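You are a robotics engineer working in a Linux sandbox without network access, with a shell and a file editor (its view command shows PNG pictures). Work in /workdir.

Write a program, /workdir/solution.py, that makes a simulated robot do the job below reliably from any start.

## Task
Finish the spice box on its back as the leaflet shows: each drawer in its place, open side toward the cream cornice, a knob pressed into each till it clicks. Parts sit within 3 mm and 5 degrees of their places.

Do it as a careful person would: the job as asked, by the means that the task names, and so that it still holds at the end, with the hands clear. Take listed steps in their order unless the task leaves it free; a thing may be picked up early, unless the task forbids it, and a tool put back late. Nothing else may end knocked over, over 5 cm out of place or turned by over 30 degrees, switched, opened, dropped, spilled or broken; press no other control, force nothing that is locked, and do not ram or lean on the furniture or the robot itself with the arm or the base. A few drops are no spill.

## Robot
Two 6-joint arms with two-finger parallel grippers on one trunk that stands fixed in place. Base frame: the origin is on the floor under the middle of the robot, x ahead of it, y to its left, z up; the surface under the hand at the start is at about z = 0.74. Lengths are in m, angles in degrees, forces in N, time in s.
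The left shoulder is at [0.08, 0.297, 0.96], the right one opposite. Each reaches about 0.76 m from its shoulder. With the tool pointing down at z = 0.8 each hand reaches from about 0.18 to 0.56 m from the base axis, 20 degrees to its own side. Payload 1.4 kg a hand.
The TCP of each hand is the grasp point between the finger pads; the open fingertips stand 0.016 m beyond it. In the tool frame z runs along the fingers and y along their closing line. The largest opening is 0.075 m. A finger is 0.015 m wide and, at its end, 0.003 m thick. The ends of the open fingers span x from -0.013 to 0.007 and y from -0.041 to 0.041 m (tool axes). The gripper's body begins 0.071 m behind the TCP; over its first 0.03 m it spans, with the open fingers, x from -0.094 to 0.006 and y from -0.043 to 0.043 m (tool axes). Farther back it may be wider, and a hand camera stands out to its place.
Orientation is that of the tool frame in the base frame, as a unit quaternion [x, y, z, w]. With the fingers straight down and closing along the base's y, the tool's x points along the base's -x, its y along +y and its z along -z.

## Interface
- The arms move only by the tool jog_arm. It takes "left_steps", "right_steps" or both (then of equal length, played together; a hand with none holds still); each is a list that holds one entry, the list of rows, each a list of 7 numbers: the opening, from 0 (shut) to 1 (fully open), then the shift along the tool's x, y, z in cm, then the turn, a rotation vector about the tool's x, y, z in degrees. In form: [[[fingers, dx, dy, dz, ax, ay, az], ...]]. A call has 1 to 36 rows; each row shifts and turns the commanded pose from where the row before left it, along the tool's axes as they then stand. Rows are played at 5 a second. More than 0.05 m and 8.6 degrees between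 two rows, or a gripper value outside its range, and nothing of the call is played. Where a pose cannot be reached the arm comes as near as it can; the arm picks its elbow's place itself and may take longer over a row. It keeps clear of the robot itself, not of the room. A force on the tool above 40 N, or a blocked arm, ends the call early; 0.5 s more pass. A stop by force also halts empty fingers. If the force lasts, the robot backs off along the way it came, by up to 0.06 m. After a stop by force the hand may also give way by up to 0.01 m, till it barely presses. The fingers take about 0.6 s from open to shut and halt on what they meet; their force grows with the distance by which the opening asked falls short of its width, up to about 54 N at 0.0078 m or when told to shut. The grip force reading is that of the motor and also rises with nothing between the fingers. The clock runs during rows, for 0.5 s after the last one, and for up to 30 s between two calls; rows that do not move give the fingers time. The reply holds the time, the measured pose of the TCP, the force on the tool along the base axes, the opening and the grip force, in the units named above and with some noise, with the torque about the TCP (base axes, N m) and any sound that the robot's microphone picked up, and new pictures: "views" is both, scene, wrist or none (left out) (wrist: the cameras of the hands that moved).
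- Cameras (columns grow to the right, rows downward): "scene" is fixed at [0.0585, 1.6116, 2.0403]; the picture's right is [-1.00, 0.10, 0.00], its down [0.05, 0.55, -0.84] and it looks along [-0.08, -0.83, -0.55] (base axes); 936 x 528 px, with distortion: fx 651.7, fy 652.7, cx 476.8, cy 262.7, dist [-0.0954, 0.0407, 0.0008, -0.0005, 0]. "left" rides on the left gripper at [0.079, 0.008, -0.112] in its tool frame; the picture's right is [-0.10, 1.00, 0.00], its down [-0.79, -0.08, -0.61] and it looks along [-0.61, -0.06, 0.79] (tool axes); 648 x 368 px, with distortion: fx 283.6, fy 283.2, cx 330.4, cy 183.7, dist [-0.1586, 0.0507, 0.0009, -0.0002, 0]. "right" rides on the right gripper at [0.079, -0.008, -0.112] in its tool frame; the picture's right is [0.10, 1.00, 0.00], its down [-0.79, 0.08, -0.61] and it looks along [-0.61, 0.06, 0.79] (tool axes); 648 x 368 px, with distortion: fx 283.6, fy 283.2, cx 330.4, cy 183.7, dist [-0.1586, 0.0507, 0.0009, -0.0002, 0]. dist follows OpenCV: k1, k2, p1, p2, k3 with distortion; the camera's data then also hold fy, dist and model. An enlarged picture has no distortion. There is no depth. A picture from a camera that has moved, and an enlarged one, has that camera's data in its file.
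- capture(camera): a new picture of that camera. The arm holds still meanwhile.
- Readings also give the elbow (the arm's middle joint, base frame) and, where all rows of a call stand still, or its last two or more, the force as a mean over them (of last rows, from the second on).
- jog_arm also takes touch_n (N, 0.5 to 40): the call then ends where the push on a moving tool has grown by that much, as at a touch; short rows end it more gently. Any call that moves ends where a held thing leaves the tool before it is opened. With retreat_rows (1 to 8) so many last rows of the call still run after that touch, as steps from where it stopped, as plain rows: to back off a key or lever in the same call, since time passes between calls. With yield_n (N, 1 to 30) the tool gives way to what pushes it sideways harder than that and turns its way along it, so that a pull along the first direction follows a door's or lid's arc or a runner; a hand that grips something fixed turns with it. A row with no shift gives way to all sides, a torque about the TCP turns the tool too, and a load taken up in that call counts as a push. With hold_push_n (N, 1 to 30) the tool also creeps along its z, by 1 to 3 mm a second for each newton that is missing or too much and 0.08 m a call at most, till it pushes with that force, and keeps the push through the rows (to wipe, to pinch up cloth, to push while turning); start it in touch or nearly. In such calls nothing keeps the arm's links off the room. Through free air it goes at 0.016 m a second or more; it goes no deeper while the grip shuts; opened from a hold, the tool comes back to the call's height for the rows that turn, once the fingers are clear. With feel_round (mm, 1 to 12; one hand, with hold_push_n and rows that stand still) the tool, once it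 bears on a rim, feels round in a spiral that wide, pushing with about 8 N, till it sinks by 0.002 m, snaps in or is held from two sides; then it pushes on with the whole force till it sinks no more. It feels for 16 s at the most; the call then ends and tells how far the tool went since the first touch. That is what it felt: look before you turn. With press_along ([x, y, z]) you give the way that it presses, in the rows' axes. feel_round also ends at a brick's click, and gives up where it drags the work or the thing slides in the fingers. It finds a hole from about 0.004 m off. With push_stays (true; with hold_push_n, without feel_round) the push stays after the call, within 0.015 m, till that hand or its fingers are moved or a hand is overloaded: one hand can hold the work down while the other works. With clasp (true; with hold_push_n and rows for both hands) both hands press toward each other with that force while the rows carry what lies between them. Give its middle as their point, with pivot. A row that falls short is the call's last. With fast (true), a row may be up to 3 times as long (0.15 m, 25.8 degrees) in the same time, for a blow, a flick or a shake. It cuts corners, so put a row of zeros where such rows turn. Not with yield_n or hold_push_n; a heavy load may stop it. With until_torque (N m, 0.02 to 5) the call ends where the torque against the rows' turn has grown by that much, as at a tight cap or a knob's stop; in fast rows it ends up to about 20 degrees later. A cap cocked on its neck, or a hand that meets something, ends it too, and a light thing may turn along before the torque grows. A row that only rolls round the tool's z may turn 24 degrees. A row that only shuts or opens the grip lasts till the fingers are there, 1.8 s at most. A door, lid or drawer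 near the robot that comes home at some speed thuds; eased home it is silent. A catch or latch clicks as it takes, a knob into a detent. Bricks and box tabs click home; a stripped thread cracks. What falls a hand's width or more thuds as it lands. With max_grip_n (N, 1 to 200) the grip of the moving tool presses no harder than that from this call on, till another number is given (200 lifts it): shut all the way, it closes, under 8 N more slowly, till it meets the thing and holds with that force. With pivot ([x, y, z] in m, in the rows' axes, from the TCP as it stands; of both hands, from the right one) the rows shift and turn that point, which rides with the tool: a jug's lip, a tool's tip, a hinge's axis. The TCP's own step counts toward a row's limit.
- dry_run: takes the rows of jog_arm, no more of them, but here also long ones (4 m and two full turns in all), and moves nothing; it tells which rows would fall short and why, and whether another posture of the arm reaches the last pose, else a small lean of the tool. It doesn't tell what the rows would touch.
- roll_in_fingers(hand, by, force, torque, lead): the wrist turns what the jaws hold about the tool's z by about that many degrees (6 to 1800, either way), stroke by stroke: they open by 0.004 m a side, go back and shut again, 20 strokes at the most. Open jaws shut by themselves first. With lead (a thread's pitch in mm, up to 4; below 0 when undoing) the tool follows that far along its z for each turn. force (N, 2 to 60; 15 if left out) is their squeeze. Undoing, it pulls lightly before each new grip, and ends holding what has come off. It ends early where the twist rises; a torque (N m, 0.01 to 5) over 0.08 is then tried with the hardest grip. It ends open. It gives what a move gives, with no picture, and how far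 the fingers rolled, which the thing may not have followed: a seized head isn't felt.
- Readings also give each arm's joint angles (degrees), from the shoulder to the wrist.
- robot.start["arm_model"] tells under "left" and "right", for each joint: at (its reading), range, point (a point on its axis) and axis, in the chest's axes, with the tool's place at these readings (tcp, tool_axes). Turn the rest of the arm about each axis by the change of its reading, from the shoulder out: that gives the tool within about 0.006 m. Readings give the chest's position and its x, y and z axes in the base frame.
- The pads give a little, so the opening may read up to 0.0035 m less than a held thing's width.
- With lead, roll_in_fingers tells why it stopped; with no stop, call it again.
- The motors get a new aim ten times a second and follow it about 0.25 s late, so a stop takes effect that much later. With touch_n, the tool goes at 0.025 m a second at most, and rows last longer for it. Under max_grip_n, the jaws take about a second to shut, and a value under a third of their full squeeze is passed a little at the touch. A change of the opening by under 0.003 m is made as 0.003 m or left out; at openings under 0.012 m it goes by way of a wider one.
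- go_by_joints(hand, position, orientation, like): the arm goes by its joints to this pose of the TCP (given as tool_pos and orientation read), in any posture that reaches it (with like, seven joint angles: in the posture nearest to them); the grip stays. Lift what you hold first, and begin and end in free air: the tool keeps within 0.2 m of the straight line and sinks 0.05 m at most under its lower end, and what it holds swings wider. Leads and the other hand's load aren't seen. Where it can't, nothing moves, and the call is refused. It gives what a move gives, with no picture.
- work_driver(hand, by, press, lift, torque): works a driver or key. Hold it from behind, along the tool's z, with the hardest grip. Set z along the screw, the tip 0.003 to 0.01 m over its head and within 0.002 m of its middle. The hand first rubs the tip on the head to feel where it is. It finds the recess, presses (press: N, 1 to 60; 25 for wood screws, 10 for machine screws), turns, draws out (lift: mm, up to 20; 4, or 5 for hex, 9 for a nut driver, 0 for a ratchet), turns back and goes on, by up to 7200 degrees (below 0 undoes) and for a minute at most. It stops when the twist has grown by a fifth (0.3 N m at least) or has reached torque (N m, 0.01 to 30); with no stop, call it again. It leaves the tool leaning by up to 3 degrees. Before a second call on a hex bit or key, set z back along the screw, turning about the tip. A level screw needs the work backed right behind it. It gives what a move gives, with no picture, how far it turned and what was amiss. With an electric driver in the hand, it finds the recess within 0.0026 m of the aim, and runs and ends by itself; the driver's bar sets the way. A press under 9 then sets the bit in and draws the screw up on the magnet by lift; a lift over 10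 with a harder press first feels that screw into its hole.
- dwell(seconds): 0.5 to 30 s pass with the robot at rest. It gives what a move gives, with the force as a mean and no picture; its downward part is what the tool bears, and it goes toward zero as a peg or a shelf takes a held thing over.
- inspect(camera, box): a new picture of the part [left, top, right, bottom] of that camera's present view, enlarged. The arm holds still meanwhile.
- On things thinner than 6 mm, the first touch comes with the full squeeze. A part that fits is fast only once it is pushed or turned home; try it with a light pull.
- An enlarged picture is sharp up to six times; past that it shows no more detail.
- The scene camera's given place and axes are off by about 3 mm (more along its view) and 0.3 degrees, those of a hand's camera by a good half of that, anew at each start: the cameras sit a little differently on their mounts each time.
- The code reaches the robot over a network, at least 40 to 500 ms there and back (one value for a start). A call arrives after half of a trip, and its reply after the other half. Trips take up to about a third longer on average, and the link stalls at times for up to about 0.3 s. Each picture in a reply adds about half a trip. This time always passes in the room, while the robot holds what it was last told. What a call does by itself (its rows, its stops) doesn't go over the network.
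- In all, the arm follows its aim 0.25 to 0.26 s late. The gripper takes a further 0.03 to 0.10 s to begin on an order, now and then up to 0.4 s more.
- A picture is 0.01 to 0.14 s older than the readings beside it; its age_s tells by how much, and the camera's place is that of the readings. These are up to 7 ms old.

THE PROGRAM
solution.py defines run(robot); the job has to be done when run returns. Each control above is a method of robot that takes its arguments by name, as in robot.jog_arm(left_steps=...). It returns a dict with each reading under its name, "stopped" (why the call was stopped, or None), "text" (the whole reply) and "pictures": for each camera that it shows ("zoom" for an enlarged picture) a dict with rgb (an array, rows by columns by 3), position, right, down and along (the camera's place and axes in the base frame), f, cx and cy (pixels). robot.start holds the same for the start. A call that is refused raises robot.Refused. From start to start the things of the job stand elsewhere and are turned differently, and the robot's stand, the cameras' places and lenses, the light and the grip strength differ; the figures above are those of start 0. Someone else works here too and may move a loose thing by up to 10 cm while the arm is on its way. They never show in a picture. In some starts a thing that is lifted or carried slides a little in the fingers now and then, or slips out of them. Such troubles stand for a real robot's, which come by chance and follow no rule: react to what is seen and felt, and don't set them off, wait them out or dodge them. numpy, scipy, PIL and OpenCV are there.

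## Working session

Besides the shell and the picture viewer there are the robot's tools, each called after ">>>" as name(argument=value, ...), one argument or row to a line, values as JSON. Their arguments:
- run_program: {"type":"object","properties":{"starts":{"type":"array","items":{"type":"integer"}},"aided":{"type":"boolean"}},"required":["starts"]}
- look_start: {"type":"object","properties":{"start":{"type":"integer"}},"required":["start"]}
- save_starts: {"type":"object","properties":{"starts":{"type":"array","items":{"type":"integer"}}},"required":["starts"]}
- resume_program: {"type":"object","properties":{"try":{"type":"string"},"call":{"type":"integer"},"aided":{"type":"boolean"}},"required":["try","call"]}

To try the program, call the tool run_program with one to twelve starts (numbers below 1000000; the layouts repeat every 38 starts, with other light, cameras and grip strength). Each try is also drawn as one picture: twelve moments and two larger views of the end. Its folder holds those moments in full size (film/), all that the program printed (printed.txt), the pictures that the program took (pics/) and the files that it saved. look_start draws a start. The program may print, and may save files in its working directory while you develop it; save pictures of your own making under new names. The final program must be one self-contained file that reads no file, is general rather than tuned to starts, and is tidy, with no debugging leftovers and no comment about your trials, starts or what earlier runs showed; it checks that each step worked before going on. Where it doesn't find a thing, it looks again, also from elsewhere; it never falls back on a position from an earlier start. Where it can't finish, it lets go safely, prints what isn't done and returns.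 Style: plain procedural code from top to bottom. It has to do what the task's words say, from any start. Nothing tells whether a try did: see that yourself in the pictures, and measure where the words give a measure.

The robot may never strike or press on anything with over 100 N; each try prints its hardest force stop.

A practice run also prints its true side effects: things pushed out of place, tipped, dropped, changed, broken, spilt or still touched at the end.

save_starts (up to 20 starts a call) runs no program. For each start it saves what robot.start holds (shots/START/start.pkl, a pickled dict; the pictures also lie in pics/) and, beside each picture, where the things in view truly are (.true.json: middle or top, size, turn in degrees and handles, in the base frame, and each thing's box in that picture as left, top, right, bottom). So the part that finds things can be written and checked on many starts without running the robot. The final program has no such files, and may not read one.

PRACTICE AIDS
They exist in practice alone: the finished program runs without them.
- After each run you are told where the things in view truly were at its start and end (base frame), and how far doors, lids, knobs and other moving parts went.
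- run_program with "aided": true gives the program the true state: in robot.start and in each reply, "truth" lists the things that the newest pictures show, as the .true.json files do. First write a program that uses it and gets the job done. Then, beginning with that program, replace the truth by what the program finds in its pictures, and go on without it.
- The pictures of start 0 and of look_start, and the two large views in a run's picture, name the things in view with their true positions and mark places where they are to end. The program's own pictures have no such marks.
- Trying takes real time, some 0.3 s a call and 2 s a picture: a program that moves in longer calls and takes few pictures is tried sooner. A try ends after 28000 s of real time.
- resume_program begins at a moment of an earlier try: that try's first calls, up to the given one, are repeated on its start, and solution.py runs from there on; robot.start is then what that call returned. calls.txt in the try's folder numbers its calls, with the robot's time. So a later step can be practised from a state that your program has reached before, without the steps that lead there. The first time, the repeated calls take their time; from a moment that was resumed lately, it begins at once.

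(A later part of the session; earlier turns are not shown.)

```bash
cd /workdir/src; cat p3_things.py
```

```text
# ---------------------------------------------------------------- finding the drawers

def drawer_shape(wide):
    """A drawer in its own frame: the origin is the middle of its front, x points to its open side."""
    half = 32 if wide else 23
    plate = np.array([(-23, -half, -12), (23, half, 0)]) * MM
    body = np.array([(-22.9, 0.1 - half, -69.3), (22.9, half - 0.1, -12)]) * MM

    def wires(block):
        return [(a, b) for a, b in itertools.combinations(corners(block), 2) if (a != b).sum() == 1]

    block = np.array([(*plate[0, :2], -70 * MM), plate[1]])
    outer = dotted(wires(plate) + [line for line in wires(body) if min(line[0][2], line[1][2]) < plate[0, 2]], 4 * MM)
    facing = 1 * (outer[:, :3] > block[1] - MM) - (outer[:, :3] < block[0] + MM)

    def outline(eye):
        shown = (facing * unit(eye - outer[:, :3])).max(1) > 0.1
        return np.vstack([outer[shown], HOLE[:len(HOLE) * int(unit(eye)[2] > 0.25)]])

    def front(eye):
        dots = outline(eye)
        return dots[dots[:, 2] > -13 * MM]

    return SimpleNamespace(plate=plate, block=block, outline=outline, front=front, solids=[corners(block)],
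                           middle=block.mean(0), skin=lattice(*block, 0.024),
                           sides=turn("z", np.arange(0, 360, 180 if wide else 90) * DEG))


HOLE = circle((0, 0, -0.3 * MM), 4.7 * MM, 16)
NARROW, WIDE = drawer_shape(False), drawer_shape(True)
UPSIDE_DOWN = shift(DRAWER_FOOT) @ turn("x", np.pi)
# The fronts' tints (red against green, green against blue), less that of the board.
TINTS = {"blue": (-0.32, -0.58), "teal": (-0.97, -0.36), "green": (-0.32, -0.04), "yellow": (0.05, 0.72),
         "purple": (0.28, -0.55), "orange": (0.26, -0.01), "cream": (-0.14, -0.13)}


def loose(turning, sliding):
    """The stiffness for a pose that is known to so many degrees and millimetres."""
    return np.diag(np.r_[np.broadcast_to(turning, 3) * DEG, np.broadcast_to(sliding, 3) * MM] ** -2.0)


def loose_in(frame, turning, sliding):
    """The same, with the degrees and millimetres given along the axes in which a frame stands."""
    axes = np.kron(np.eye(2), frame[:3, :3])
    return axes.T @ loose(turning, sliding) @ axes


def best_shots(shots, points, count):
    """The pictures that show some points best."""
    merit = [visible(shot, points).mean() ** 2 * shot.zoom ** 0.5 / length(points.mean(0) - shot.pose[:3, 3])
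             for shot in shots]
    return [shots[k] for k in np.argsort(merit)[::-1][:count] if merit[k] > 0.5]


def plan_grid(z, area=AREA):
    x, y = np.meshgrid(*(np.arange(low, high, 2 * MM) for low, high in area.T), indexing="ij")
    return np.dstack([x, y, np.full_like(x, z)]).astype(np.float32)


def plan_view(shot, grid):
    """A picture's pixels for a level grid, and the weight that each deserves."""
    spots, away = project(shot, grid), shot.pose[:3, 3] - grid
    clear = shot.free.copy()
    beam = carried(shot.arm.body, corners(grown(BEAM, 6 * MM)))
    for solid in (corners(CARCASS), corners(CORNICE), corners(FEET), beam):
        if grid[..., 2].min() < 0:
            paint(clear, shot, solid, 0)
    weight = sample(clear, spots, False) * np.clip(away[..., 2] / length(away) ** 2 / 3.5, 0, 1) ** 2
    return spots, weight.astype(np.float32)


def paint(mask, shot, points, value):
    """Fill the picture of a convex solid."""
    local = carried(inverse(shot.pose), np.linspace(points[:, None], points, 9).reshape(-1, 3))
    local = local[local[:, 2] > 0.4 * length(local)]
    if len(local) > 2:
        cv2.fillConvexPoly(mask, cv2.convexHull(np.clip(pixels(shot, local), -3000, 3000).astype(np.int32)), value)


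def peaks(merit, count, apart):
    rows, columns = np.nonzero((merit == cv2.dilate(merit, np.ones((apart, apart)))) & (merit > 0))
    order = np.argsort(-merit[rows, columns])[:count]
    return zip(rows[order], columns[order])


def drawer_guesses(shots, dropped):
    """Poses at which the pictures agree on a rectangle of a drawer's size, at the height of its upper side."""
    angles = np.arange(18) * 10 * DEG
    lying = shift((-35 * MM, 0, -23 * MM)) @ turn("y", -np.pi / 2)
    on_edge = shift((-35 * MM, 0, -32 * MM)) @ turn("y", -np.pi / 2) @ turn("z", np.pi / 2)
    upright, ends = np.array([np.eye(4), UPSIDE_DOWN][:1 + dropped]), turn("z", np.array([0, np.pi]))
    standing = [(NARROW, 23, 23, upright), (WIDE, 23, 32, upright)]
    flat, tall = [(NARROW, 35, 23, ends @ lying), (WIDE, 35, 32, ends @ lying)], [(WIDE, 35, 23, ends @ on_edge)]
    guesses = []
    levels = [(-6, standing), (-13, standing + tall), (-21, tall), (-30, flat), (-39, flat)]
    for z, kinds in levels + [(46, flat), (64, tall), (70, standing)] * dropped:
        grid = plan_grid(z * MM, AREA if z < 0 else grown(CARCASS[:, :2], 0.05))
        edges, total = np.zeros((18,) + grid.shape[:2], np.float32), 0.3
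        for shot in shots:
            spots, weight = plan_view(shot, grid)
            dx, dy = np.gradient(cv2.GaussianBlur(sample(shot.tone, spots), (0, 0), 0.7), axis=(0, 1))
            xx, xy, yy = (dx * dx).sum(-1), (dx * dy).sum(-1), (dy * dy).sum(-1)
            strength = weight * np.minimum(np.sqrt(xx + yy), 0.03) / (xx + yy + 1e-9) ** 2
            for k, (cos, sin) in enumerate(zip(np.cos(angles).tolist(), np.sin(angles).tolist())):
                edges[k] += strength * (cos * cos * xx + 2 * cos * sin * xy + sin * sin * yy) ** 2
            total = total + weight
        edges /= total
        for shape, a, b, seats in kinds:
            merits = []
            for k, angle in enumerate(angles):
                sides = []
                for quarter, (across, along) in enumerate(((a, b), (b, a))):
                    for sign in (1, -1):
                        line = carried(turn("z", angle + quarter * np.pi / 2),
                                       np.linspace((sign * across, -along, 0), (sign * across, along, 0), 40) / 2)
                        kernel = np.zeros((55, 55), np.float32)
                        np.add.at(kernel, tuple(np.round(line[:, :2] + 27).astype(int).T), 1 / 40)
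                        sides.append(cv2.filter2D(edges[(k + 9 * quarter) % 18], -1, kernel))
                merits.append(np.sqrt(np.maximum(sides, 0)).mean(0) + np.sqrt(np.maximum(np.min(sides, 0), 0)))
            merit, best = np.max(merits, 0), np.argmax(merits, 0)
            for row, column in peaks(merit, 12, 11):
                place = shift(grid[row, column]) @ turn("z", angles[best[row, column]])
                guesses.append((merit[row, column], shape, place @ seats))
    return sorted(guesses, key=lambda guess: -guess[0])


def tint(rgb):
    logs = np.log(np.asarray(rgb, np.float32) + 6)
    return logs[..., :2] - logs[..., 1:]


def board_tint(shots):
    """The board's tint in one camera's pictures."""
    points = lattice((-0.12, -0.38, BOARD), (0.12, 0.38, BOARD), 0.02)
    points = points[abs(points[:, 1]) > 0.17]
    return np.median(np.vstack([tint(sample(shot.rgb, project(shot, points)))[visible(shot, points)]
                                for shot in shots]), 0)


def plate_tint(shape, frame, shots):
    x, y, _ = shape.plate[1] - 4 * MM
    faces = [(UP, [(a, b, 0) for a in (-x, 0, x) for b in (-y, y)])]
    for sign in (1, -1):
        faces += [((sign, 0, 0), [(sign * (x + 4 * MM), b, -5 * MM) for b in (-y, 0, y)]),
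                  ((0, sign, 0), [(a, sign * (y + 4 * MM), -5 * MM) for a in (-x, 0, x)])]
    tints = []
    for shot, (normal, points) in itertools.product(shots, faces):
        if unit(carried(inverse(frame), shot.pose[:3, 3]) - points[0]) @ normal > 0.45:
            placed = carried(frame, np.array(points))
            tints += list(tint(sample(shot.rgb, project(shot, placed)))[visible(shot, placed)] - shot.arm.board_tint)
    return np.median(tints, 0) if tints else np.full(2, 9.0)


def middle(thing):
    return carried(thing.pose, thing.shape.middle)


def worth(match):
    return match.hits * match.share


def fit_drawer(shape, frame, shots):
    match = fit(shape.front, frame, shots, loose(10, 6), (6, 4))
    return fit(shape.outline, match.pose, shots, loose(10, 6), (4, 3, 2, 2))


def find_drawers(job, shots):
    """Give a pose to each lost drawer that the pictures show."""
    offers = []
    for _, shape, frames in drawer_guesses(shots, job.surveyed)[:60]:
        for frame in frames:
            near = best_shots(shots, carried(frame, shape.solids[0]), 8)
            match = fit_drawer(shape, frame, near)
            seen = plate_tint(shape, match.pose, near)
            for drawer in job.drawers:
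                unlike = length(seen - TINTS[drawer.name])
                if drawer.shape is shape and unlike < 0.35 and match.share > 0.38 and match.hits > 60:
                    offers.append((match.share - 0.5 * unlike, drawer, match.pose, seen))
    for merit, drawer, frame, seen in sorted(offers, key=lambda offer: -offer[0]):
        place = carried(frame, drawer.shape.middle)
        if drawer.pose is None and all(other.pose is None or length(middle(other) - place) > 42 * MM
                                       for other in job.drawers):
            drawer.pose, drawer.votes = frame, np.zeros(len(drawer.shape.sides))
            log("  found", drawer.name, f"{merit:.2f}", place / MM, "tint", seen)  #dbg
    for drawer in job.drawers:
        if drawer.pose is not None and not drawer.votes.any():
            judge_sides(job, drawer, shots)


def side_points(drawer):
    """A grid over each side that may be the open one."""
    grids = []
    for side in drawer.shape.sides:
        half = drawer.shape.plate[1, 1] - 2 * MM
        y, z = np.meshgrid(np.linspace(-half, half, 20), np.linspace(-14 * MM, -65 * MM, 26))
        grids.append(carried(drawer.pose @ side, np.dstack([np.full_like(y, 22.5 * MM), y, z])))
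    return np.array(grids)


def unblocked(job, points, eyes, but):
    """Which points neither the box nor another drawer hides from the eyes."""
    clear = in_the_open(job.arms[0], points, eyes)
    for other in job.drawers:
        if other is not but and other.pose is not None and not other.done:
            back = inverse(other.pose)
            clear &= ~crossed(carried(back, points), carried(back, eyes), grown(other.shape.block, 2 * MM))
    return clear


def judge_sides(job, drawer, shots):
    """Vote on the open side: a wall shows only its grain, an opening shows shaded inner corners."""
    for k, grid in enumerate(side_points(drawer)):
        normal, points = (drawer.pose @ drawer.shape.sides[k])[:3, 0], grid.reshape(-1, 3)
        for shot in shots:
            away = shot.pose[:3, 3] - points.mean(0)
            quality = min(unit(away) @ normal / 0.45, 1) * min(0.2 * shot.zoom ** 0.5 / length(away), 1)
            if quality > 0.3 and (visible(shot, points) & unblocked(job, points, shot.pose[:3, 3], drawer)).all():
                shade = 2 * np.log(sample(shot.tone, project(shot, grid)).mean(-1) + 0.03)
                shade -= shade.mean(0)
                rough = abs(shade - shade.mean(1)[:, None]).mean()
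                drawer.votes[k] += quality * np.clip(np.log(rough / 0.052), -0.8, 0.8)
    best = drawer.votes.argmax()
    drawer.pose, drawer.votes = drawer.pose @ drawer.shape.sides[best], np.roll(drawer.votes, -best)


def side_known(drawer):
    facing_down = drawer.pose[2, 0] < -0.7
    return (drawer.votes[0] - drawer.votes[1:].max() > 0.9 and drawer.votes[0] > 0.45 and drawer.votes[1:].max() < 0.2
            or drawer.votes[1:].max() < -0.5 and (facing_down or drawer.votes[0] > 0))


# ---------------------------------------------------------------- finding the knobs and the leaflet

def knob_shape():
    """A knob in its own frame: the origin is the middle of its head, the peg points along -z."""
    profile = np.array([(6.95, 0), (6.05, 5.45), (4.55, 9.53), (2.88, 10.42), (-2.88, 10.42), (-3.97, 9.73),
                        (-7.25, 5.66), (-10.1, 5.46), (-14.3, 7.45), (-14.4, 3.97), (-22.9, 3.97), (-24.3, 2.68)]) * MM
    levels = np.arange(6.85, -24.2, -0.4) * MM
    radii = np.interp(-levels, -profile[:, 0], profile[:, 1])
    slopes = np.diff(profile[:, 1]) / np.diff(profile[:, 0])
    slopes = slopes[np.searchsorted(-profile[:, 0], -levels) - 1][1::2]
    rims = np.vstack([circle((0, 0, z), radius, int(4 * radius / MM) + 8) for z, radius in profile[1:]])

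    def outline(eye):
        z, radius = levels[1::2], radii[1::2]
        cosine = (radius + slopes * (eye[2] - z)) / max(length(eye[:2]), 1e-6)
        dots = [rims]
        for sign in (1, -1):
            angle = np.arctan2(eye[1], eye[0]) + sign * np.arccos(np.clip(cosine, -1, 1))
            outward = np.c_[np.cos(angle), np.sin(angle)]
            dots.append(np.c_[radius[:, None] * outward, z, unit(np.c_[slopes[:, None] * outward, 0 * z + 1])]
                        [abs(cosine) < 1])
        dots = np.vstack(dots)
        way = eye - dots[:, :3]
        start = (dots[:, :2] * way[:, :2]).sum(1, keepdims=True) / (way[:, :2] ** 2).sum(1, keepdims=True)
        steps = np.c_[(levels - dots[:, 2:3]) / np.where(abs(way[:, 2:]) < 1e-6, 1e-6, way[:, 2:]), -start]
        passed = dots[:, None, :3] + steps[..., None] * way[:, None]
        inside = np.interp(-passed[..., 2], -profile[:, 0], profile[:, 1], 0, 0) - length(passed[..., :2])
        return dots[inside.max(1) < 0.05 * MM]

    solids = [np.vstack([circle((0, 0, z), radius, 12)[:, :3] for z, radius in part])
              for part in (profile[[1, 2, 3, 4, 6]], profile[7:9], profile[9:])]
    return SimpleNamespace(outline=outline, solids=solids, skin=np.vstack(solids)[::2], middle=-5 * MM * UP)


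KNOB = knob_shape()


def redness(shot):
    """How much redder than the board each pixel is."""
    return tint(shot.tone ** 2 * 255)[..., 0] - shot.arm.board_tint[0]


def in_red(shot):
    """The picture with edges only where a knob's colour ends."""
    red = cv2.GaussianBlur(np.clip(redness(shot), -0.05, 0.25), (0, 0), 0.5 * shot.grain)
    return SimpleNamespace(**{**vars(shot), "tone": np.dstack([0.4 * red] * 3)})


def over_block(points, block):
    return ((points[..., :2] > block[0, :2]) & (points[..., :2] < block[1, :2])).all(-1)


def floor_under(job, points):
    on_board = over_block(carried(inverse(job.board), points), PLANK)
    return np.where(over_block(points, CARCASS), 0, np.where(on_board, BOARD, TABLE))


def levelled(frame):
    """A level frame at a knob's head, with x toward its peg."""
    return shift(frame[:3, 3]) @ turn("z", np.arctan2(-frame[1, 2], -frame[0, 2]))


def lying_knob(job, place, heading, tilt=KNOB_LEAN):
    """A knob on the board or the table, with its peg toward a heading."""
    place = np.array(place, float)
    place[..., 2] = floor_under(job, place) + 10.6 * MM
    return shift(place) @ turn("z", heading) @ turn("y", -tilt)


def slid(shape, frame, shot, reach, level=True):
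    """A pose, moved by up to a reach to where a picture's edges suit it best."""
    centre, eye = carried(frame, shape.middle), shot.pose[:3, 3]
    scale = carried(inverse(shot.pose), centre)[2] / shot.focus[0]
    move = shot.pose[:3, :2] @ best_slide(shot, frame, shape.outline, min(reach / scale / shot.grain, 50))[0] * scale
    ray = unit(centre + move - eye)
    return shift(move - ray * move[2] / ray[2] if level and ray[2] < -0.3 else move) @ frame


def fit_knob(frame, shots, keys, turning, sliding):
    """Fit a knob first by its colour's outline and then by all its edges."""
    match = fit(KNOB.outline, frame, keys, loose((turning, turning, 0.1), sliding), (6, 4, 3))
    return fit(KNOB.outline, match.pose, shots, loose((turning, turning, 0.1), 1.5), (2, 2))


def laid_flat(match, shot):
    """A knob's fit at the lean with which it rests on a flat top, unless a picture speaks against that."""
    start = levelled(match.pose) @ turn("y", -KNOB_LEAN)
    flat = fit(KNOB.outline, start, [shot], loose_in(start, (0.02, 0.02, 3), 1.5), (3, 2, 2))
    end_on = unit(carried(inverse(start), shot.pose[:3, 3]))[2] > 0.9
    suits = abs(start[2, 2] - match.pose[2, 2]) < 0.32 and (end_on or flat.share > match.share - 0.12)
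    return flat if suits else match


def keyed(place, shots):
    """The pictures in which a knob at a place stands out best; the box is too much like it in colour."""
    return shots if place[2] > -20 * MM else [in_red(shot) for shot in shots]


def knob_at(job, place, shots, reach=0.0):
    """The best fit of a knob with its head near a place, turned any way."""
    keys = keyed(place, shots)
    starts = list(lying_knob(job, [place] * 10, np.arange(10) * np.pi / 5))
    starts += [shift(high * MM * UP) @ lying_knob(job, place, 0, tilt) for high, tilt in ((-3.6, np.pi), (5, 0))]
    if reach and shots:
        starts += [slid(KNOB, start, keys[0], reach) for start in starts]
    matches = [fit(KNOB.outline, start, keys, loose((20, 20, 0.1), 3), (6, 4, 3)) for start in starts]
    matches.sort(key=lambda match: -match.share)
    return max((fit_knob(match.pose, shots, keys, 10, 2) for match in matches[:4]), key=lambda match: match.share)


def red_spots(job, shots):
    """Places on the board and the table at which the pictures agree on a knob's colour."""
    grid = plan_grid(0)
    grid[..., 2] = np.minimum(floor_under(job, grid), BOARD) + 10 * MM
    merit, total = 0, 0.15
    for shot in shots:
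        covered = SimpleNamespace(**{**vars(shot), "free": shot.free.copy()})
        for drawer in job.drawers:
            if drawer.pose is not None:
                paint(covered.free, shot, carried(drawer.pose, corners(grown(drawer.shape.block, MM))), 0)
        spots, weight = plan_view(covered, grid)
        merit, total = merit + weight * np.clip(sample(redness(shot), spots), 0, 0.2), total + weight
    merit = cv2.GaussianBlur(merit / total, (0, 0), 2.5)
    return [(grid[peak].astype(float), merit[peak]) for peak in peaks(merit * (merit > 0.06), 16, 9)]


def odd_spots(job, shots):
    """Places on the filled box at which something covers part of a drawer's front."""
    spots = []
    for drawer in job.drawers:
        half = drawer.shape.plate[1, :2] - 2 * MM
        grid = plan_grid(0, np.array([-half, half]) + np.array(CELLS[drawer.name]) * MM)
        views = [(sample(shot.rgb, project(shot, grid)), visible(shot, grid), shot.arm) for shot in shots]
        odd = [np.where(shown, length(tint(rgb) - arm.board_tint - TINTS[drawer.name]), np.nan)
               for rgb, shown, arm in views if shown.mean() > 0.6]
        if drawer.done and odd:
            odd = cv2.GaussianBlur(np.nan_to_num(np.fmin.reduce(odd)).astype(np.float32), (0, 0), 2)
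            spots += [(grid[peak] + 10 * MM * UP, 0.1) for peak in peaks(odd * (odd > 0.18), 2, 7)]
    return spots


def is_new(job, frame, but=None):
    place = carried(frame, KNOB.middle)
    return all(knob is but or knob.pose is None or length(middle(knob) - place) > 15 * MM for knob in job.knobs)


def find_knobs(job, shots):
    """Give poses to lost knobs where the pictures plainly show one, and note the hunches that remain."""
    offers = []
    for place, merit in red_spots(job, shots) + odd_spots(job, shots):
        near = [shot for shot in shots if unblocked(job, place, shot.pose[:3, 3], None)]
        near = best_shots(near, place + lattice((-1, -1, 0), (1, 1, 0), 1) * 12 * MM, 5)
        match = knob_at(job, place, near, 16 * MM * (place[2] > 0))
        log("   spot", place / MM, f"{merit:.3f} {match.share:.2f} {match.hits}", match.pose[:3, 3] / MM, match.pose[:3, 2])  #dbg
        likely = 3 * MM < match.pose[2, 3] - floor_under(job, place) < 28 * MM
        offers.append((match.share * likely, merit, match.pose if likely else lying_knob(job, place, 0)))
    job.hunches, lost = [], [knob for knob in job.knobs if knob.pose is None]
    for share, merit, frame in sorted(offers, key=lambda offer: -offer[0] - 5 * offer[1]):
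        if lost and is_new(job, frame):
            if (share > 0.58 or merit > 0.115) and frame[2, 3] < -20 * MM:
                lost.pop(0).pose = frame
            else:
                job.hunches.append(frame)


def find_leaflet(job, shots):
    """Place the leaflet's lower edge by where its bright sheet ends."""
    slope = np.array([np.cos(63 * DEG), 0, np.sin(63 * DEG)])
    rim = np.array([(0, y) for y in np.linspace(-0.19, 0.19, 12)]
                   + [(s, y) for s in (0.02, 0.05, 0.08) for y in (-0.21, 0.21)])
    inward = np.where(rim[:, :1] == 0, slope, -np.sign(rim[:, 1:]) * (0, 1, 0)) * 7 * MM
    points = rim[:, :1] * slope + rim[:, 1:] * (0, 1, 0)
    places = lattice((0.14, -0.16, -0.2), (0.32, 0.16, 0.2), 0.008)
    frames = shift(np.c_[places[:, :2], np.full(len(places), TABLE)]) @ turn("z", places[:, 2] * 2)
    merit, total = 0, 5
    for shot in best_shots(shots, lattice((0.22, -0.15, TABLE), (0.22, 0.15, TABLE), 0.02), 8):
        spots = [project(shot, carried(frames, points + sign * inward)).reshape(-1, 41 * len(points), 2)
                 for sign in (1, -1)]
        light, shown = shot.tone[..., 2].copy(), in_view(shot, spots[0]) & in_view(shot, spots[1])
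        step = np.clip(sample(light, spots[0]) - sample(light, spots[1]), -0.08, 0.08)
        merit = merit + (step * shown).reshape(len(frames), -1).sum(1)
        total = total + shown.reshape(len(frames), -1).sum(1)
    if np.max(merit / total) > 0.03:
        job.leaflet = frames[(merit / total).argmax()]
    log("  leaflet", np.max(merit / total), untwist(job.leaflet) * 1000)  #dbg
```

```bash
cd /workdir/src; cat p4_plan.py; cat p6_run.py; cat dbg.py
```

```text
# ---------------------------------------------------------------- choosing an arm, a grasp and a way

def pointing(heading, tilt, side=0.0):
    """A tool that points down, leaning by a tilt toward a heading; all in degrees."""
    return turn("z", np.multiply(heading, DEG)) @ turn("y", np.pi - np.multiply(tilt, DEG)) @ turn("x", side * DEG)


def is_upright(frame):
    return bool(frame[2, 2] > 0.7)


def drawer_grasps(drawer):
    """Grasps on the front plate, or on the foot of a drawer that has fallen on its front.

    A grasp has the tool's pose in the thing's frame, the width held, the opening before it and a cost.
    """
    grasps, ends = [], [np.eye(4)] + [UPSIDE_DOWN] * bool(drawer.pose[2, 2] < -0.7)
    tilts = (-52, -40, -28, -14, 0, 12, 24, 36, 48, 60)
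    tilts += () if is_upright(drawer.pose) else (-120, -105, -90, -75, 75, 90, 105, 120)
    for end, heading, tilt in itertools.product(ends, (0, 90, 180, 270), tilts):
        on_walls = heading % 180 == 0
        width, depth = 2 * drawer.shape.plate[1, int(on_walls)], (10 if on_walls else 7) * MM
        cost = 0.15 * (width > 50 * MM) + 0.25 * (min(abs(tilt), 60) / 50) ** 2 + 0.15 * (tilt < -20)
        if on_walls or end is ends[0]:
            grasps.append(SimpleNamespace(pose=end @ shift(-depth * UP) @ pointing(heading, tilt) @ shift(-PAD),
                                          width=width, opening=min(width + 14 * MM, FULL_OPENING),
                                          square=end is ends[0], cost=cost))
    return grasps


def square_grasps(frame):
    """Grasps on a lying knob's head that are square to its axis. Only those can put it into a hole."""
    level, grasps = inverse(frame) @ levelled(frame), []
    for heading, tilt, roll, high in itertools.product((0, 180), range(-36, 52, 6), (0, -14, 14), (0, 2.5 * MM)):
        tool = turn("z", roll * DEG) @ level @ pointing(heading, tilt) @ shift(-PAD - high * UP)
        grasps += [SimpleNamespace(pose=tool, width=21 * MM, opening=opening * MM, square=True,
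                                   cost=0.1 * (roll != 0) + 0.15 * (high > 0) + 0.15 * (opening < 30))
                   for opening in (34, 27)]
    return grasps


def rough_grasps(job, frame, count):
    """Grasps from any side that serve to lay a knob down somewhere else."""
    level = inverse(frame) @ levelled(frame)
    heading, tilt, side, high, aside = job.random.uniform((0, -42, -34, -1, -4), (360, 62, 34, 5, 4), (count, 5)).T
    across = abs(np.sin(heading * DEG))
    tools = (level @ shift(np.outer(across, (7 * MM, 0, 0))) @ pointing(heading, tilt, side)
             @ shift(np.c_[aside, 0 * high, -high] * MM - PAD))
    costs = 0.4 + 0.2 * across + (side / 36) ** 2 + np.maximum(high, 0) ** 2 * (1 + across) / 30 + (aside / 7) ** 2
    return [SimpleNamespace(pose=tool, width=21 * MM, opening=(27 + 5 * wide) * MM, square=False, cost=cost)
            for tool, wide, cost in zip(tools, np.round(3 * across), costs)]


def strain(job, arm, tools, opening, lift):
    """What it costs to work at each pose and to lift from it; infinite where that cannot be done."""
    joints, slack = joints_for(arm, tools)
    able = np.nonzero((slack > 2.5 * DEG) & (abs(joints[:, 0]) < 85 * DEG) & (joints[:, 1] > -45 * DEG))[0]
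    tips, rest = hand_points(opening)
    able = able[headroom(job.heights[0], tools[able], tips) > 0]
    able = able[headroom(job.heights[2], tools[able], rest) > MM]
    joints, slack, places = joints[able], slack[able], tools[able]
    room = beam_room(arm, joints, np.vstack([tips, rest]))
    for height in {min(lift, 22 * MM), lift}:
        above = raised(arm, places, height, tips)
        postures, spare = joints_for(arm, above)
        slack, near = np.minimum(slack, spare + 2 * DEG), room < 60 * MM
        room[near] = np.minimum(beam_room(arm, postures[near], np.vstack([tips, rest])), room[near])
        room[near] *= headroom(job.heights[2], above[near], rest) > MM
    cost = np.full(len(tools), np.inf)
    cost[able] = (0.3 * np.clip(1 - slack / (15 * DEG), 0, 1) ** 2
                  + 1.4 * (headroom(job.heights[2], places, tips) < 0.3 * MM)
                  + 1.4 * (headroom(job.heights[6], places, rest) < 2 * MM)
                  + 0.2 * (headroom(job.heights[6], places, tips) < 0)
                  + 0.3 * np.clip(1 - headroom(job.heights[12], places, rest) / (12 * MM), 0, 1)
                  + 0.8 * np.clip(1 - room / (22 * MM), 0, 1)
                  + 0.4 * np.clip(1 - joints[:, 2] / (65 * DEG), 0, 1)
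                  + 0.05 * (joints[:, 4] ** 2 + 0.3 * joints[:, 5] ** 2))
    cost[able[(slack < 2.5 * DEG) | (room < 5 * MM)]] = np.inf
    return cost


def strains(job, holds, frames, lift):
    """The strain of each hold (an arm and a grasp) on a thing at each of its poses."""
    table = np.empty((len(holds), len(frames)))
    for arm, opening in itertools.product(job.arms, {grasp.opening for _, grasp in holds}):
        rows = [k for k, hold in enumerate(holds) if hold[0] is arm and hold[1].opening == opening]
        if rows:
            tools = frames @ np.array([holds[k][1].pose for k in rows])[:, None]
            table[rows] = strain(job, arm, tools.reshape(-1, 4, 4), opening, lift).reshape(len(rows), -1)
    return table


def cell_pose(drawer):
    return shift(np.r_[CELLS[drawer.name], 0] * MM)


def goals_for(job, thing):
    """The poses at which the hand lets go of a thing for good, what each costs, and the drawer that it is about."""
    if thing.shape is not KNOB:
        return shift(np.array([16, 20, 25, 30])[:, None] * MM * UP) @ cell_pose(thing), [0, 0.05, 0.3, 0.6], [thing] * 4
    spins = shift(KNOB_SEAT * UP) @ turn("z", np.arange(0, 360, 12) * DEG)
    bare = [drawer for drawer in job.drawers if drawer.done and drawer.knob is None for _ in spins]
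    return (np.array([shift(drawer.pose[:3, 3]) @ spins[k % len(spins)] for k, drawer in enumerate(bare)]),
            [0.25 * (drawer.shape is WIDE) for drawer in bare], bare)


def resting_places(job, shape, frame):
    """Poses on free spots of the board at which to set down a thing that now has a pose, and what each costs."""
    spots = carried(job.board, lattice((-0.15, -0.36, BOARD), (0.1, 0.36, BOARD), 0.028))
    radius = 28 * MM if shape is KNOB else length(shape.plate[1]) + 2 * MM if is_upright(frame) else 48 * MM
    disc = np.vstack([circle(np.zeros(3), r, 20)[:, :3] for r in np.arange(radius, 0, -10 * MM)])
    spots = spots[headroom(job.heights[6], shift(spots), disc) > -MM]
    costs = 0.15 * (headroom(job.heights[12], shift(spots), disc * 1.3) < -MM)
    for hunch in job.hunches[:6]:
        costs += 2 * (length((spots - hunch[:3, 3])[:, :2]) < radius + 25 * MM)
    order = np.argsort(7 * costs + job.random.uniform(0, 0.9, len(spots)) + 2 * abs(spots[:, 1]))[:45]
    spots, headings = np.repeat(spots[order], 15, 0), np.tile(np.arange(15) * 24 * DEG, len(order))
    if shape is KNOB:
        return lying_knob(job, spots, headings), np.repeat(costs[order], 15)
    seats, axis = [shift(-DRAWER_FOOT)], abs(frame[2, :2]).argmax()
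    ups = [] if is_upright(frame) else [np.sign(frame[2, axis]) * np.eye(3)[axis]] if frame[2, 2] > -0.7 else \
        [(1, 0, 0), (-1, 0, 0)]
    for up in ups:
        level = twist(np.r_[np.cross(up, UP) * np.pi / 2, 0, 0, 0]) @ shift(-shape.middle)
        seats.append(shift(-carried(level, shape.solids[0])[:, 2].min() * UP) @ level)
    frames = np.concatenate([shift(spots) @ turn("z", headings) @ seat for seat in seats])
    return frames, np.tile(np.repeat(costs[order], 15), len(seats))


def plan_move(job, thing):
    """The first move of the cheapest way to a thing's place: at once, or set down and grasped anew on the way."""
    if thing.shape is KNOB:
        if abs(thing.pose[2, 2]) > 0.85:
            return None
        thing.pose = thing.pose @ turn("z", np.arctan2(thing.pose[2, 1], thing.pose[2, 0]))
        grasps = square_grasps(thing.pose) + rough_grasps(job, thing.pose, 30000)
        if not 0.1 < thing.pose[2, 2] < 0.4:
            grasps += square_grasps(lying_knob(job, np.zeros(3), 0))
    else:
        grasps = drawer_grasps(thing)
    map_room(job, without=thing)
    holds = list(itertools.product(job.arms, grasps))
    own = np.array([1 + grasp.cost for _, grasp in holds])
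    goals, goal_costs, drawers = goals_for(job, thing)
    taking = strains(job, holds, thing.pose[None], 40 * MM)[:, 0]
    for arm, tool in thing.failed:
        misses = untwist(inverse(tool) @ thing.pose @ np.array([grasp.pose for _, grasp in holds]))
        taking += 0.6 * np.array([a is arm for a, _ in holds]) * (length(misses[:, :3]) < 20 * DEG)
    kept = np.nonzero(np.isfinite(taking) | [grasp.square for _, grasp in holds])[0]
    holds, own, taking = [holds[k] for k in kept], own[kept], taking[kept]
    giving = np.full((len(holds), len(goals)), np.inf)
    able = [k for k, (_, grasp) in enumerate(holds) if grasp.square
            and (thing.shape is not KNOB or grasp.pose[2, 2] < -0.1)]
    giving[able] = strains(job, [holds[k] for k in able], goals, (35 if thing.shape is KNOB else 72) * MM) + goal_costs
    if thing.shape is KNOB:
        camera_heights = np.array([(grasp.pose @ arm.mount)[2, 3] for arm, grasp in holds])
        giving += 0.25 * (np.clip(1 - camera_heights / (28 * MM), 0, 3) ** 2 / 2)[:, None]
    best = (own + taking + giving.min(1)).argmin()
    cost, end = (own + taking + giving.min(1))[best], giving[best].argmin()
    move = SimpleNamespace(hold=holds[best], target=goals[end], drawer=drawers[end], cost=cost)
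    if cost > 2.3:
        useful = np.union1d(*(np.argsort(costs)[:min(np.isfinite(costs).sum(), 70)]
                              for costs in (own + taking, own + giving.min(1))))
        useful = useful if thing.shape is KNOB else np.arange(len(holds))
        places, place_costs = resting_places(job, thing.shape, thing.pose)
        resting = strains(job, [holds[k] for k in useful], places, 50 * MM) + place_costs
        onward = giving.min(1)[useful]
        for _ in range(2):
            remaining = (resting + (own[useful] + onward)[:, None]).min(0, initial=np.inf)
            onward = np.minimum(onward, (resting + remaining).min(1, initial=np.inf))
        ways = resting + remaining + (own + taking)[useful, None]
        if ways.min(initial=np.inf) < cost:
            best, end = np.unravel_index(ways.argmin(), ways.shape)
            move = SimpleNamespace(hold=holds[useful[best]], target=places[end], drawer=None, cost=ways.min())
    map_room(job)
    return move if np.isfinite(move.cost) else None


def any_way(job, count):
    """Tools that lean by up to 60 degrees and are turned any way."""
    heading, lean, spin = job.random.uniform(0, (2 * np.pi, 1.1, 2 * np.pi), (count, 3)).T
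    return turn("z", heading) @ turn("y", np.pi - lean ** 0.5) @ turn("z", spin)


def plan_nudge(job, thing):
    """An arm and the poses between which its shut fingers push a thing to where it is easier to grasp."""
    centre, tools, options = middle(thing), any_way(job, 2500), []
    skin = carried(thing.pose, thing.shape.skin) - centre
    floor = centre[2] + skin[:, 2].min()
    height = 0.6 * (centre[2] - floor) + 7 * MM * (thing.shape is KNOB and thing.pose[2, 2] < -0.85)
    ways = circle(np.zeros(3), 1, 16)[:, :3]
    backs = centre * (1, 1, 0) + (floor + height) * UP + ways * ((skin @ ways.T).min(0)[:, None] - 9 * MM)
    starts = [[strain(job, arm, shift(back) @ tools @ shift(-FINGERTIP), 0, 30 * MM) for arm in job.arms]
              for back in backs]
    map_room(job, without=thing)
    for way, back, costs in zip(ways, backs, starts):
        path = centre + np.outer((15, 30, 45), way * MM)
        now, then = carried(inverse(job.board), np.array([centre, path[-1]]))[:, :2]
        inward = abs(then) < np.maximum(abs(now), (0.18 if now[0] < 0 else 0.12, 0.38)) + 2 * MM
        if not inward.all() or headroom(job.heights[2], shift(path), skin * (0.5, 0.5, 1)).min() < -4 * MM:
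            continue
        ease = sum(np.isfinite(strain(job, arm, shift(path[-1]) @ tools[:800] @ shift(-PAD), opening, 30 * MM)).sum()
                   * share for arm in job.arms for opening, share in ((0, 0.2), (34 * MM, 1)))
        for arm, cost in zip(job.arms, costs):
            able = np.argsort(cost)[:min(np.isfinite(cost).sum(), 150)]
            poses = shift(back + np.outer((0, 25, 50), way * MM))[:, None] @ tools[able] @ shift(-FINGERTIP)
            cost = cost[able] + sum(strain(job, arm, later, 0, 30 * MM) for later in poses[1:])
            cost += 0.5 * abs(tools[able, :3, 1] @ way) - np.log(1 + ease) + job.random.uniform(0, 0.4)
            options += [(cost.min(), arm, poses[::2, cost.argmin()])] if np.isfinite(cost).any() else []
    map_room(job)
    return min(options, key=lambda option: option[0])[1:] if options else None


def do_all(job, things):
    """Place some things, the farthest first; come back to those that fail."""
    for _ in range(3):
        left = [thing for thing in things if not thing.done]
        while left:
            left.sort(key=lambda thing: np.inf if thing.pose is None else -thing.pose[0, 3] * (thing.shape is KNOB))
            thing = left.pop(0)
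            thing.done = bring_home(job, thing)
            log("RESULT", thing.name, thing.done, DBG.t)  #dbg
            dump(job, f"d{DBG.calls}")  #dbg


def run(robot):
    robot = Counted(robot)  #dbg
    job = get_ready(robot)
    if job is None:
        print("Nothing is done: the spice box was not found.")
        return
    dump(job, "ready")  #dbg
    job.shots = []  #dbg
    do_all(job, job.drawers)
    do_all(job, job.knobs[:sum(drawer.done for drawer in job.drawers)])
    park(job, job.active)
    for drawer in job.drawers:
        if not drawer.done or drawer.knob is None:
            print(f"Not done: the {drawer.name} drawer", "has no knob." if drawer.done else "is not in its place.")
    import resource; print(DBG.calls, DBG.t, resource.getrusage(0).ru_maxrss // 1000, "MB", round(time.process_time()), "s cpu")  #dbg
import pickle, os, time
np.set_printoptions(precision=2, suppress=True, linewidth=200)
DBG = SimpleNamespace(file=None, n=0, calls=0, truth={}, shots=[], t=0, trails=[], verbose=False)
def log(*a):
    if DBG.file is None: DBG.file = open('log.txt', 'w')
    print(f'[{DBG.calls}]', *a, file=DBG.file, flush=True)
def trace(job, arm, reply):
    DBG.t = reply['time']
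    tail = [l for l in reply['text'].split('\n') if not l.startswith(('time', 'left_', 'right_', 'chest', 'left joints allow', 'right joints allow'))]
    if reply['stopped'] or any(tail): log('   !', arm.name, reply['stopped'], ' | '.join(tail)[:400])
class Counted:
    def __init__(s, r): s.r = r; s.Refused = r.Refused; s.start = r.start
    def __getattr__(s, k):
        def f(**a):
            DBG.calls += 1
            out = getattr(s.r, k)(**a)
            if out.get('truth'): DBG.truth = out['truth']
            return out
        return f
def keep(job, shot):
    d = {k: v for k, v in vars(shot).items() if k not in ('arm', 'tone')}
    d.update(hand=shot.arm.name, truth=DBG.truth, call=DBG.calls, opening=shot.arm.opening)
    d['rgb'] = cv2.imencode('.png', d['rgb'])[1]; d['free'] = cv2.imencode('.png', d['free'])[1]
    shot.id = DBG.calls
    os.makedirs('s', exist_ok=True); pickle.dump(d, open(f's/{DBG.calls:04d}.pkl', 'wb'))
class Pk(pickle.Pickler):
    def persistent_id(s, o):
        for n in ('NARROW', 'WIDE', 'KNOB'):
            if o is globals().get(n): return n
        if isinstance(o, Counted): return 'robot'
        if isinstance(o, np.ndarray) and o.ndim == 3 and o.dtype == np.float32 and o.size > 500000: return 'tone'
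class Un(pickle.Unpickler):
    def persistent_load(s, n): return globals().get(n) if n.isupper() else None
def dump(job, name):
    shots = job.shots
    if name != 'ready': job.shots = []
    with open(name + '.pkl', 'wb') as f: Pk(f).dump((job, DBG.calls))
    pickle.dump(DBG.trails, open('trails.pkl', 'wb'))
    job.shots = shots; log('DUMP', name)
def undump(path):
    job, DBG.calls = Un(open(path, 'rb')).load()
    for s in job.shots: s.tone = cv2.GaussianBlur(np.sqrt(s.rgb.astype(np.float32) / 255), (0, 0), 0.7 * s.grain)
    return job
```

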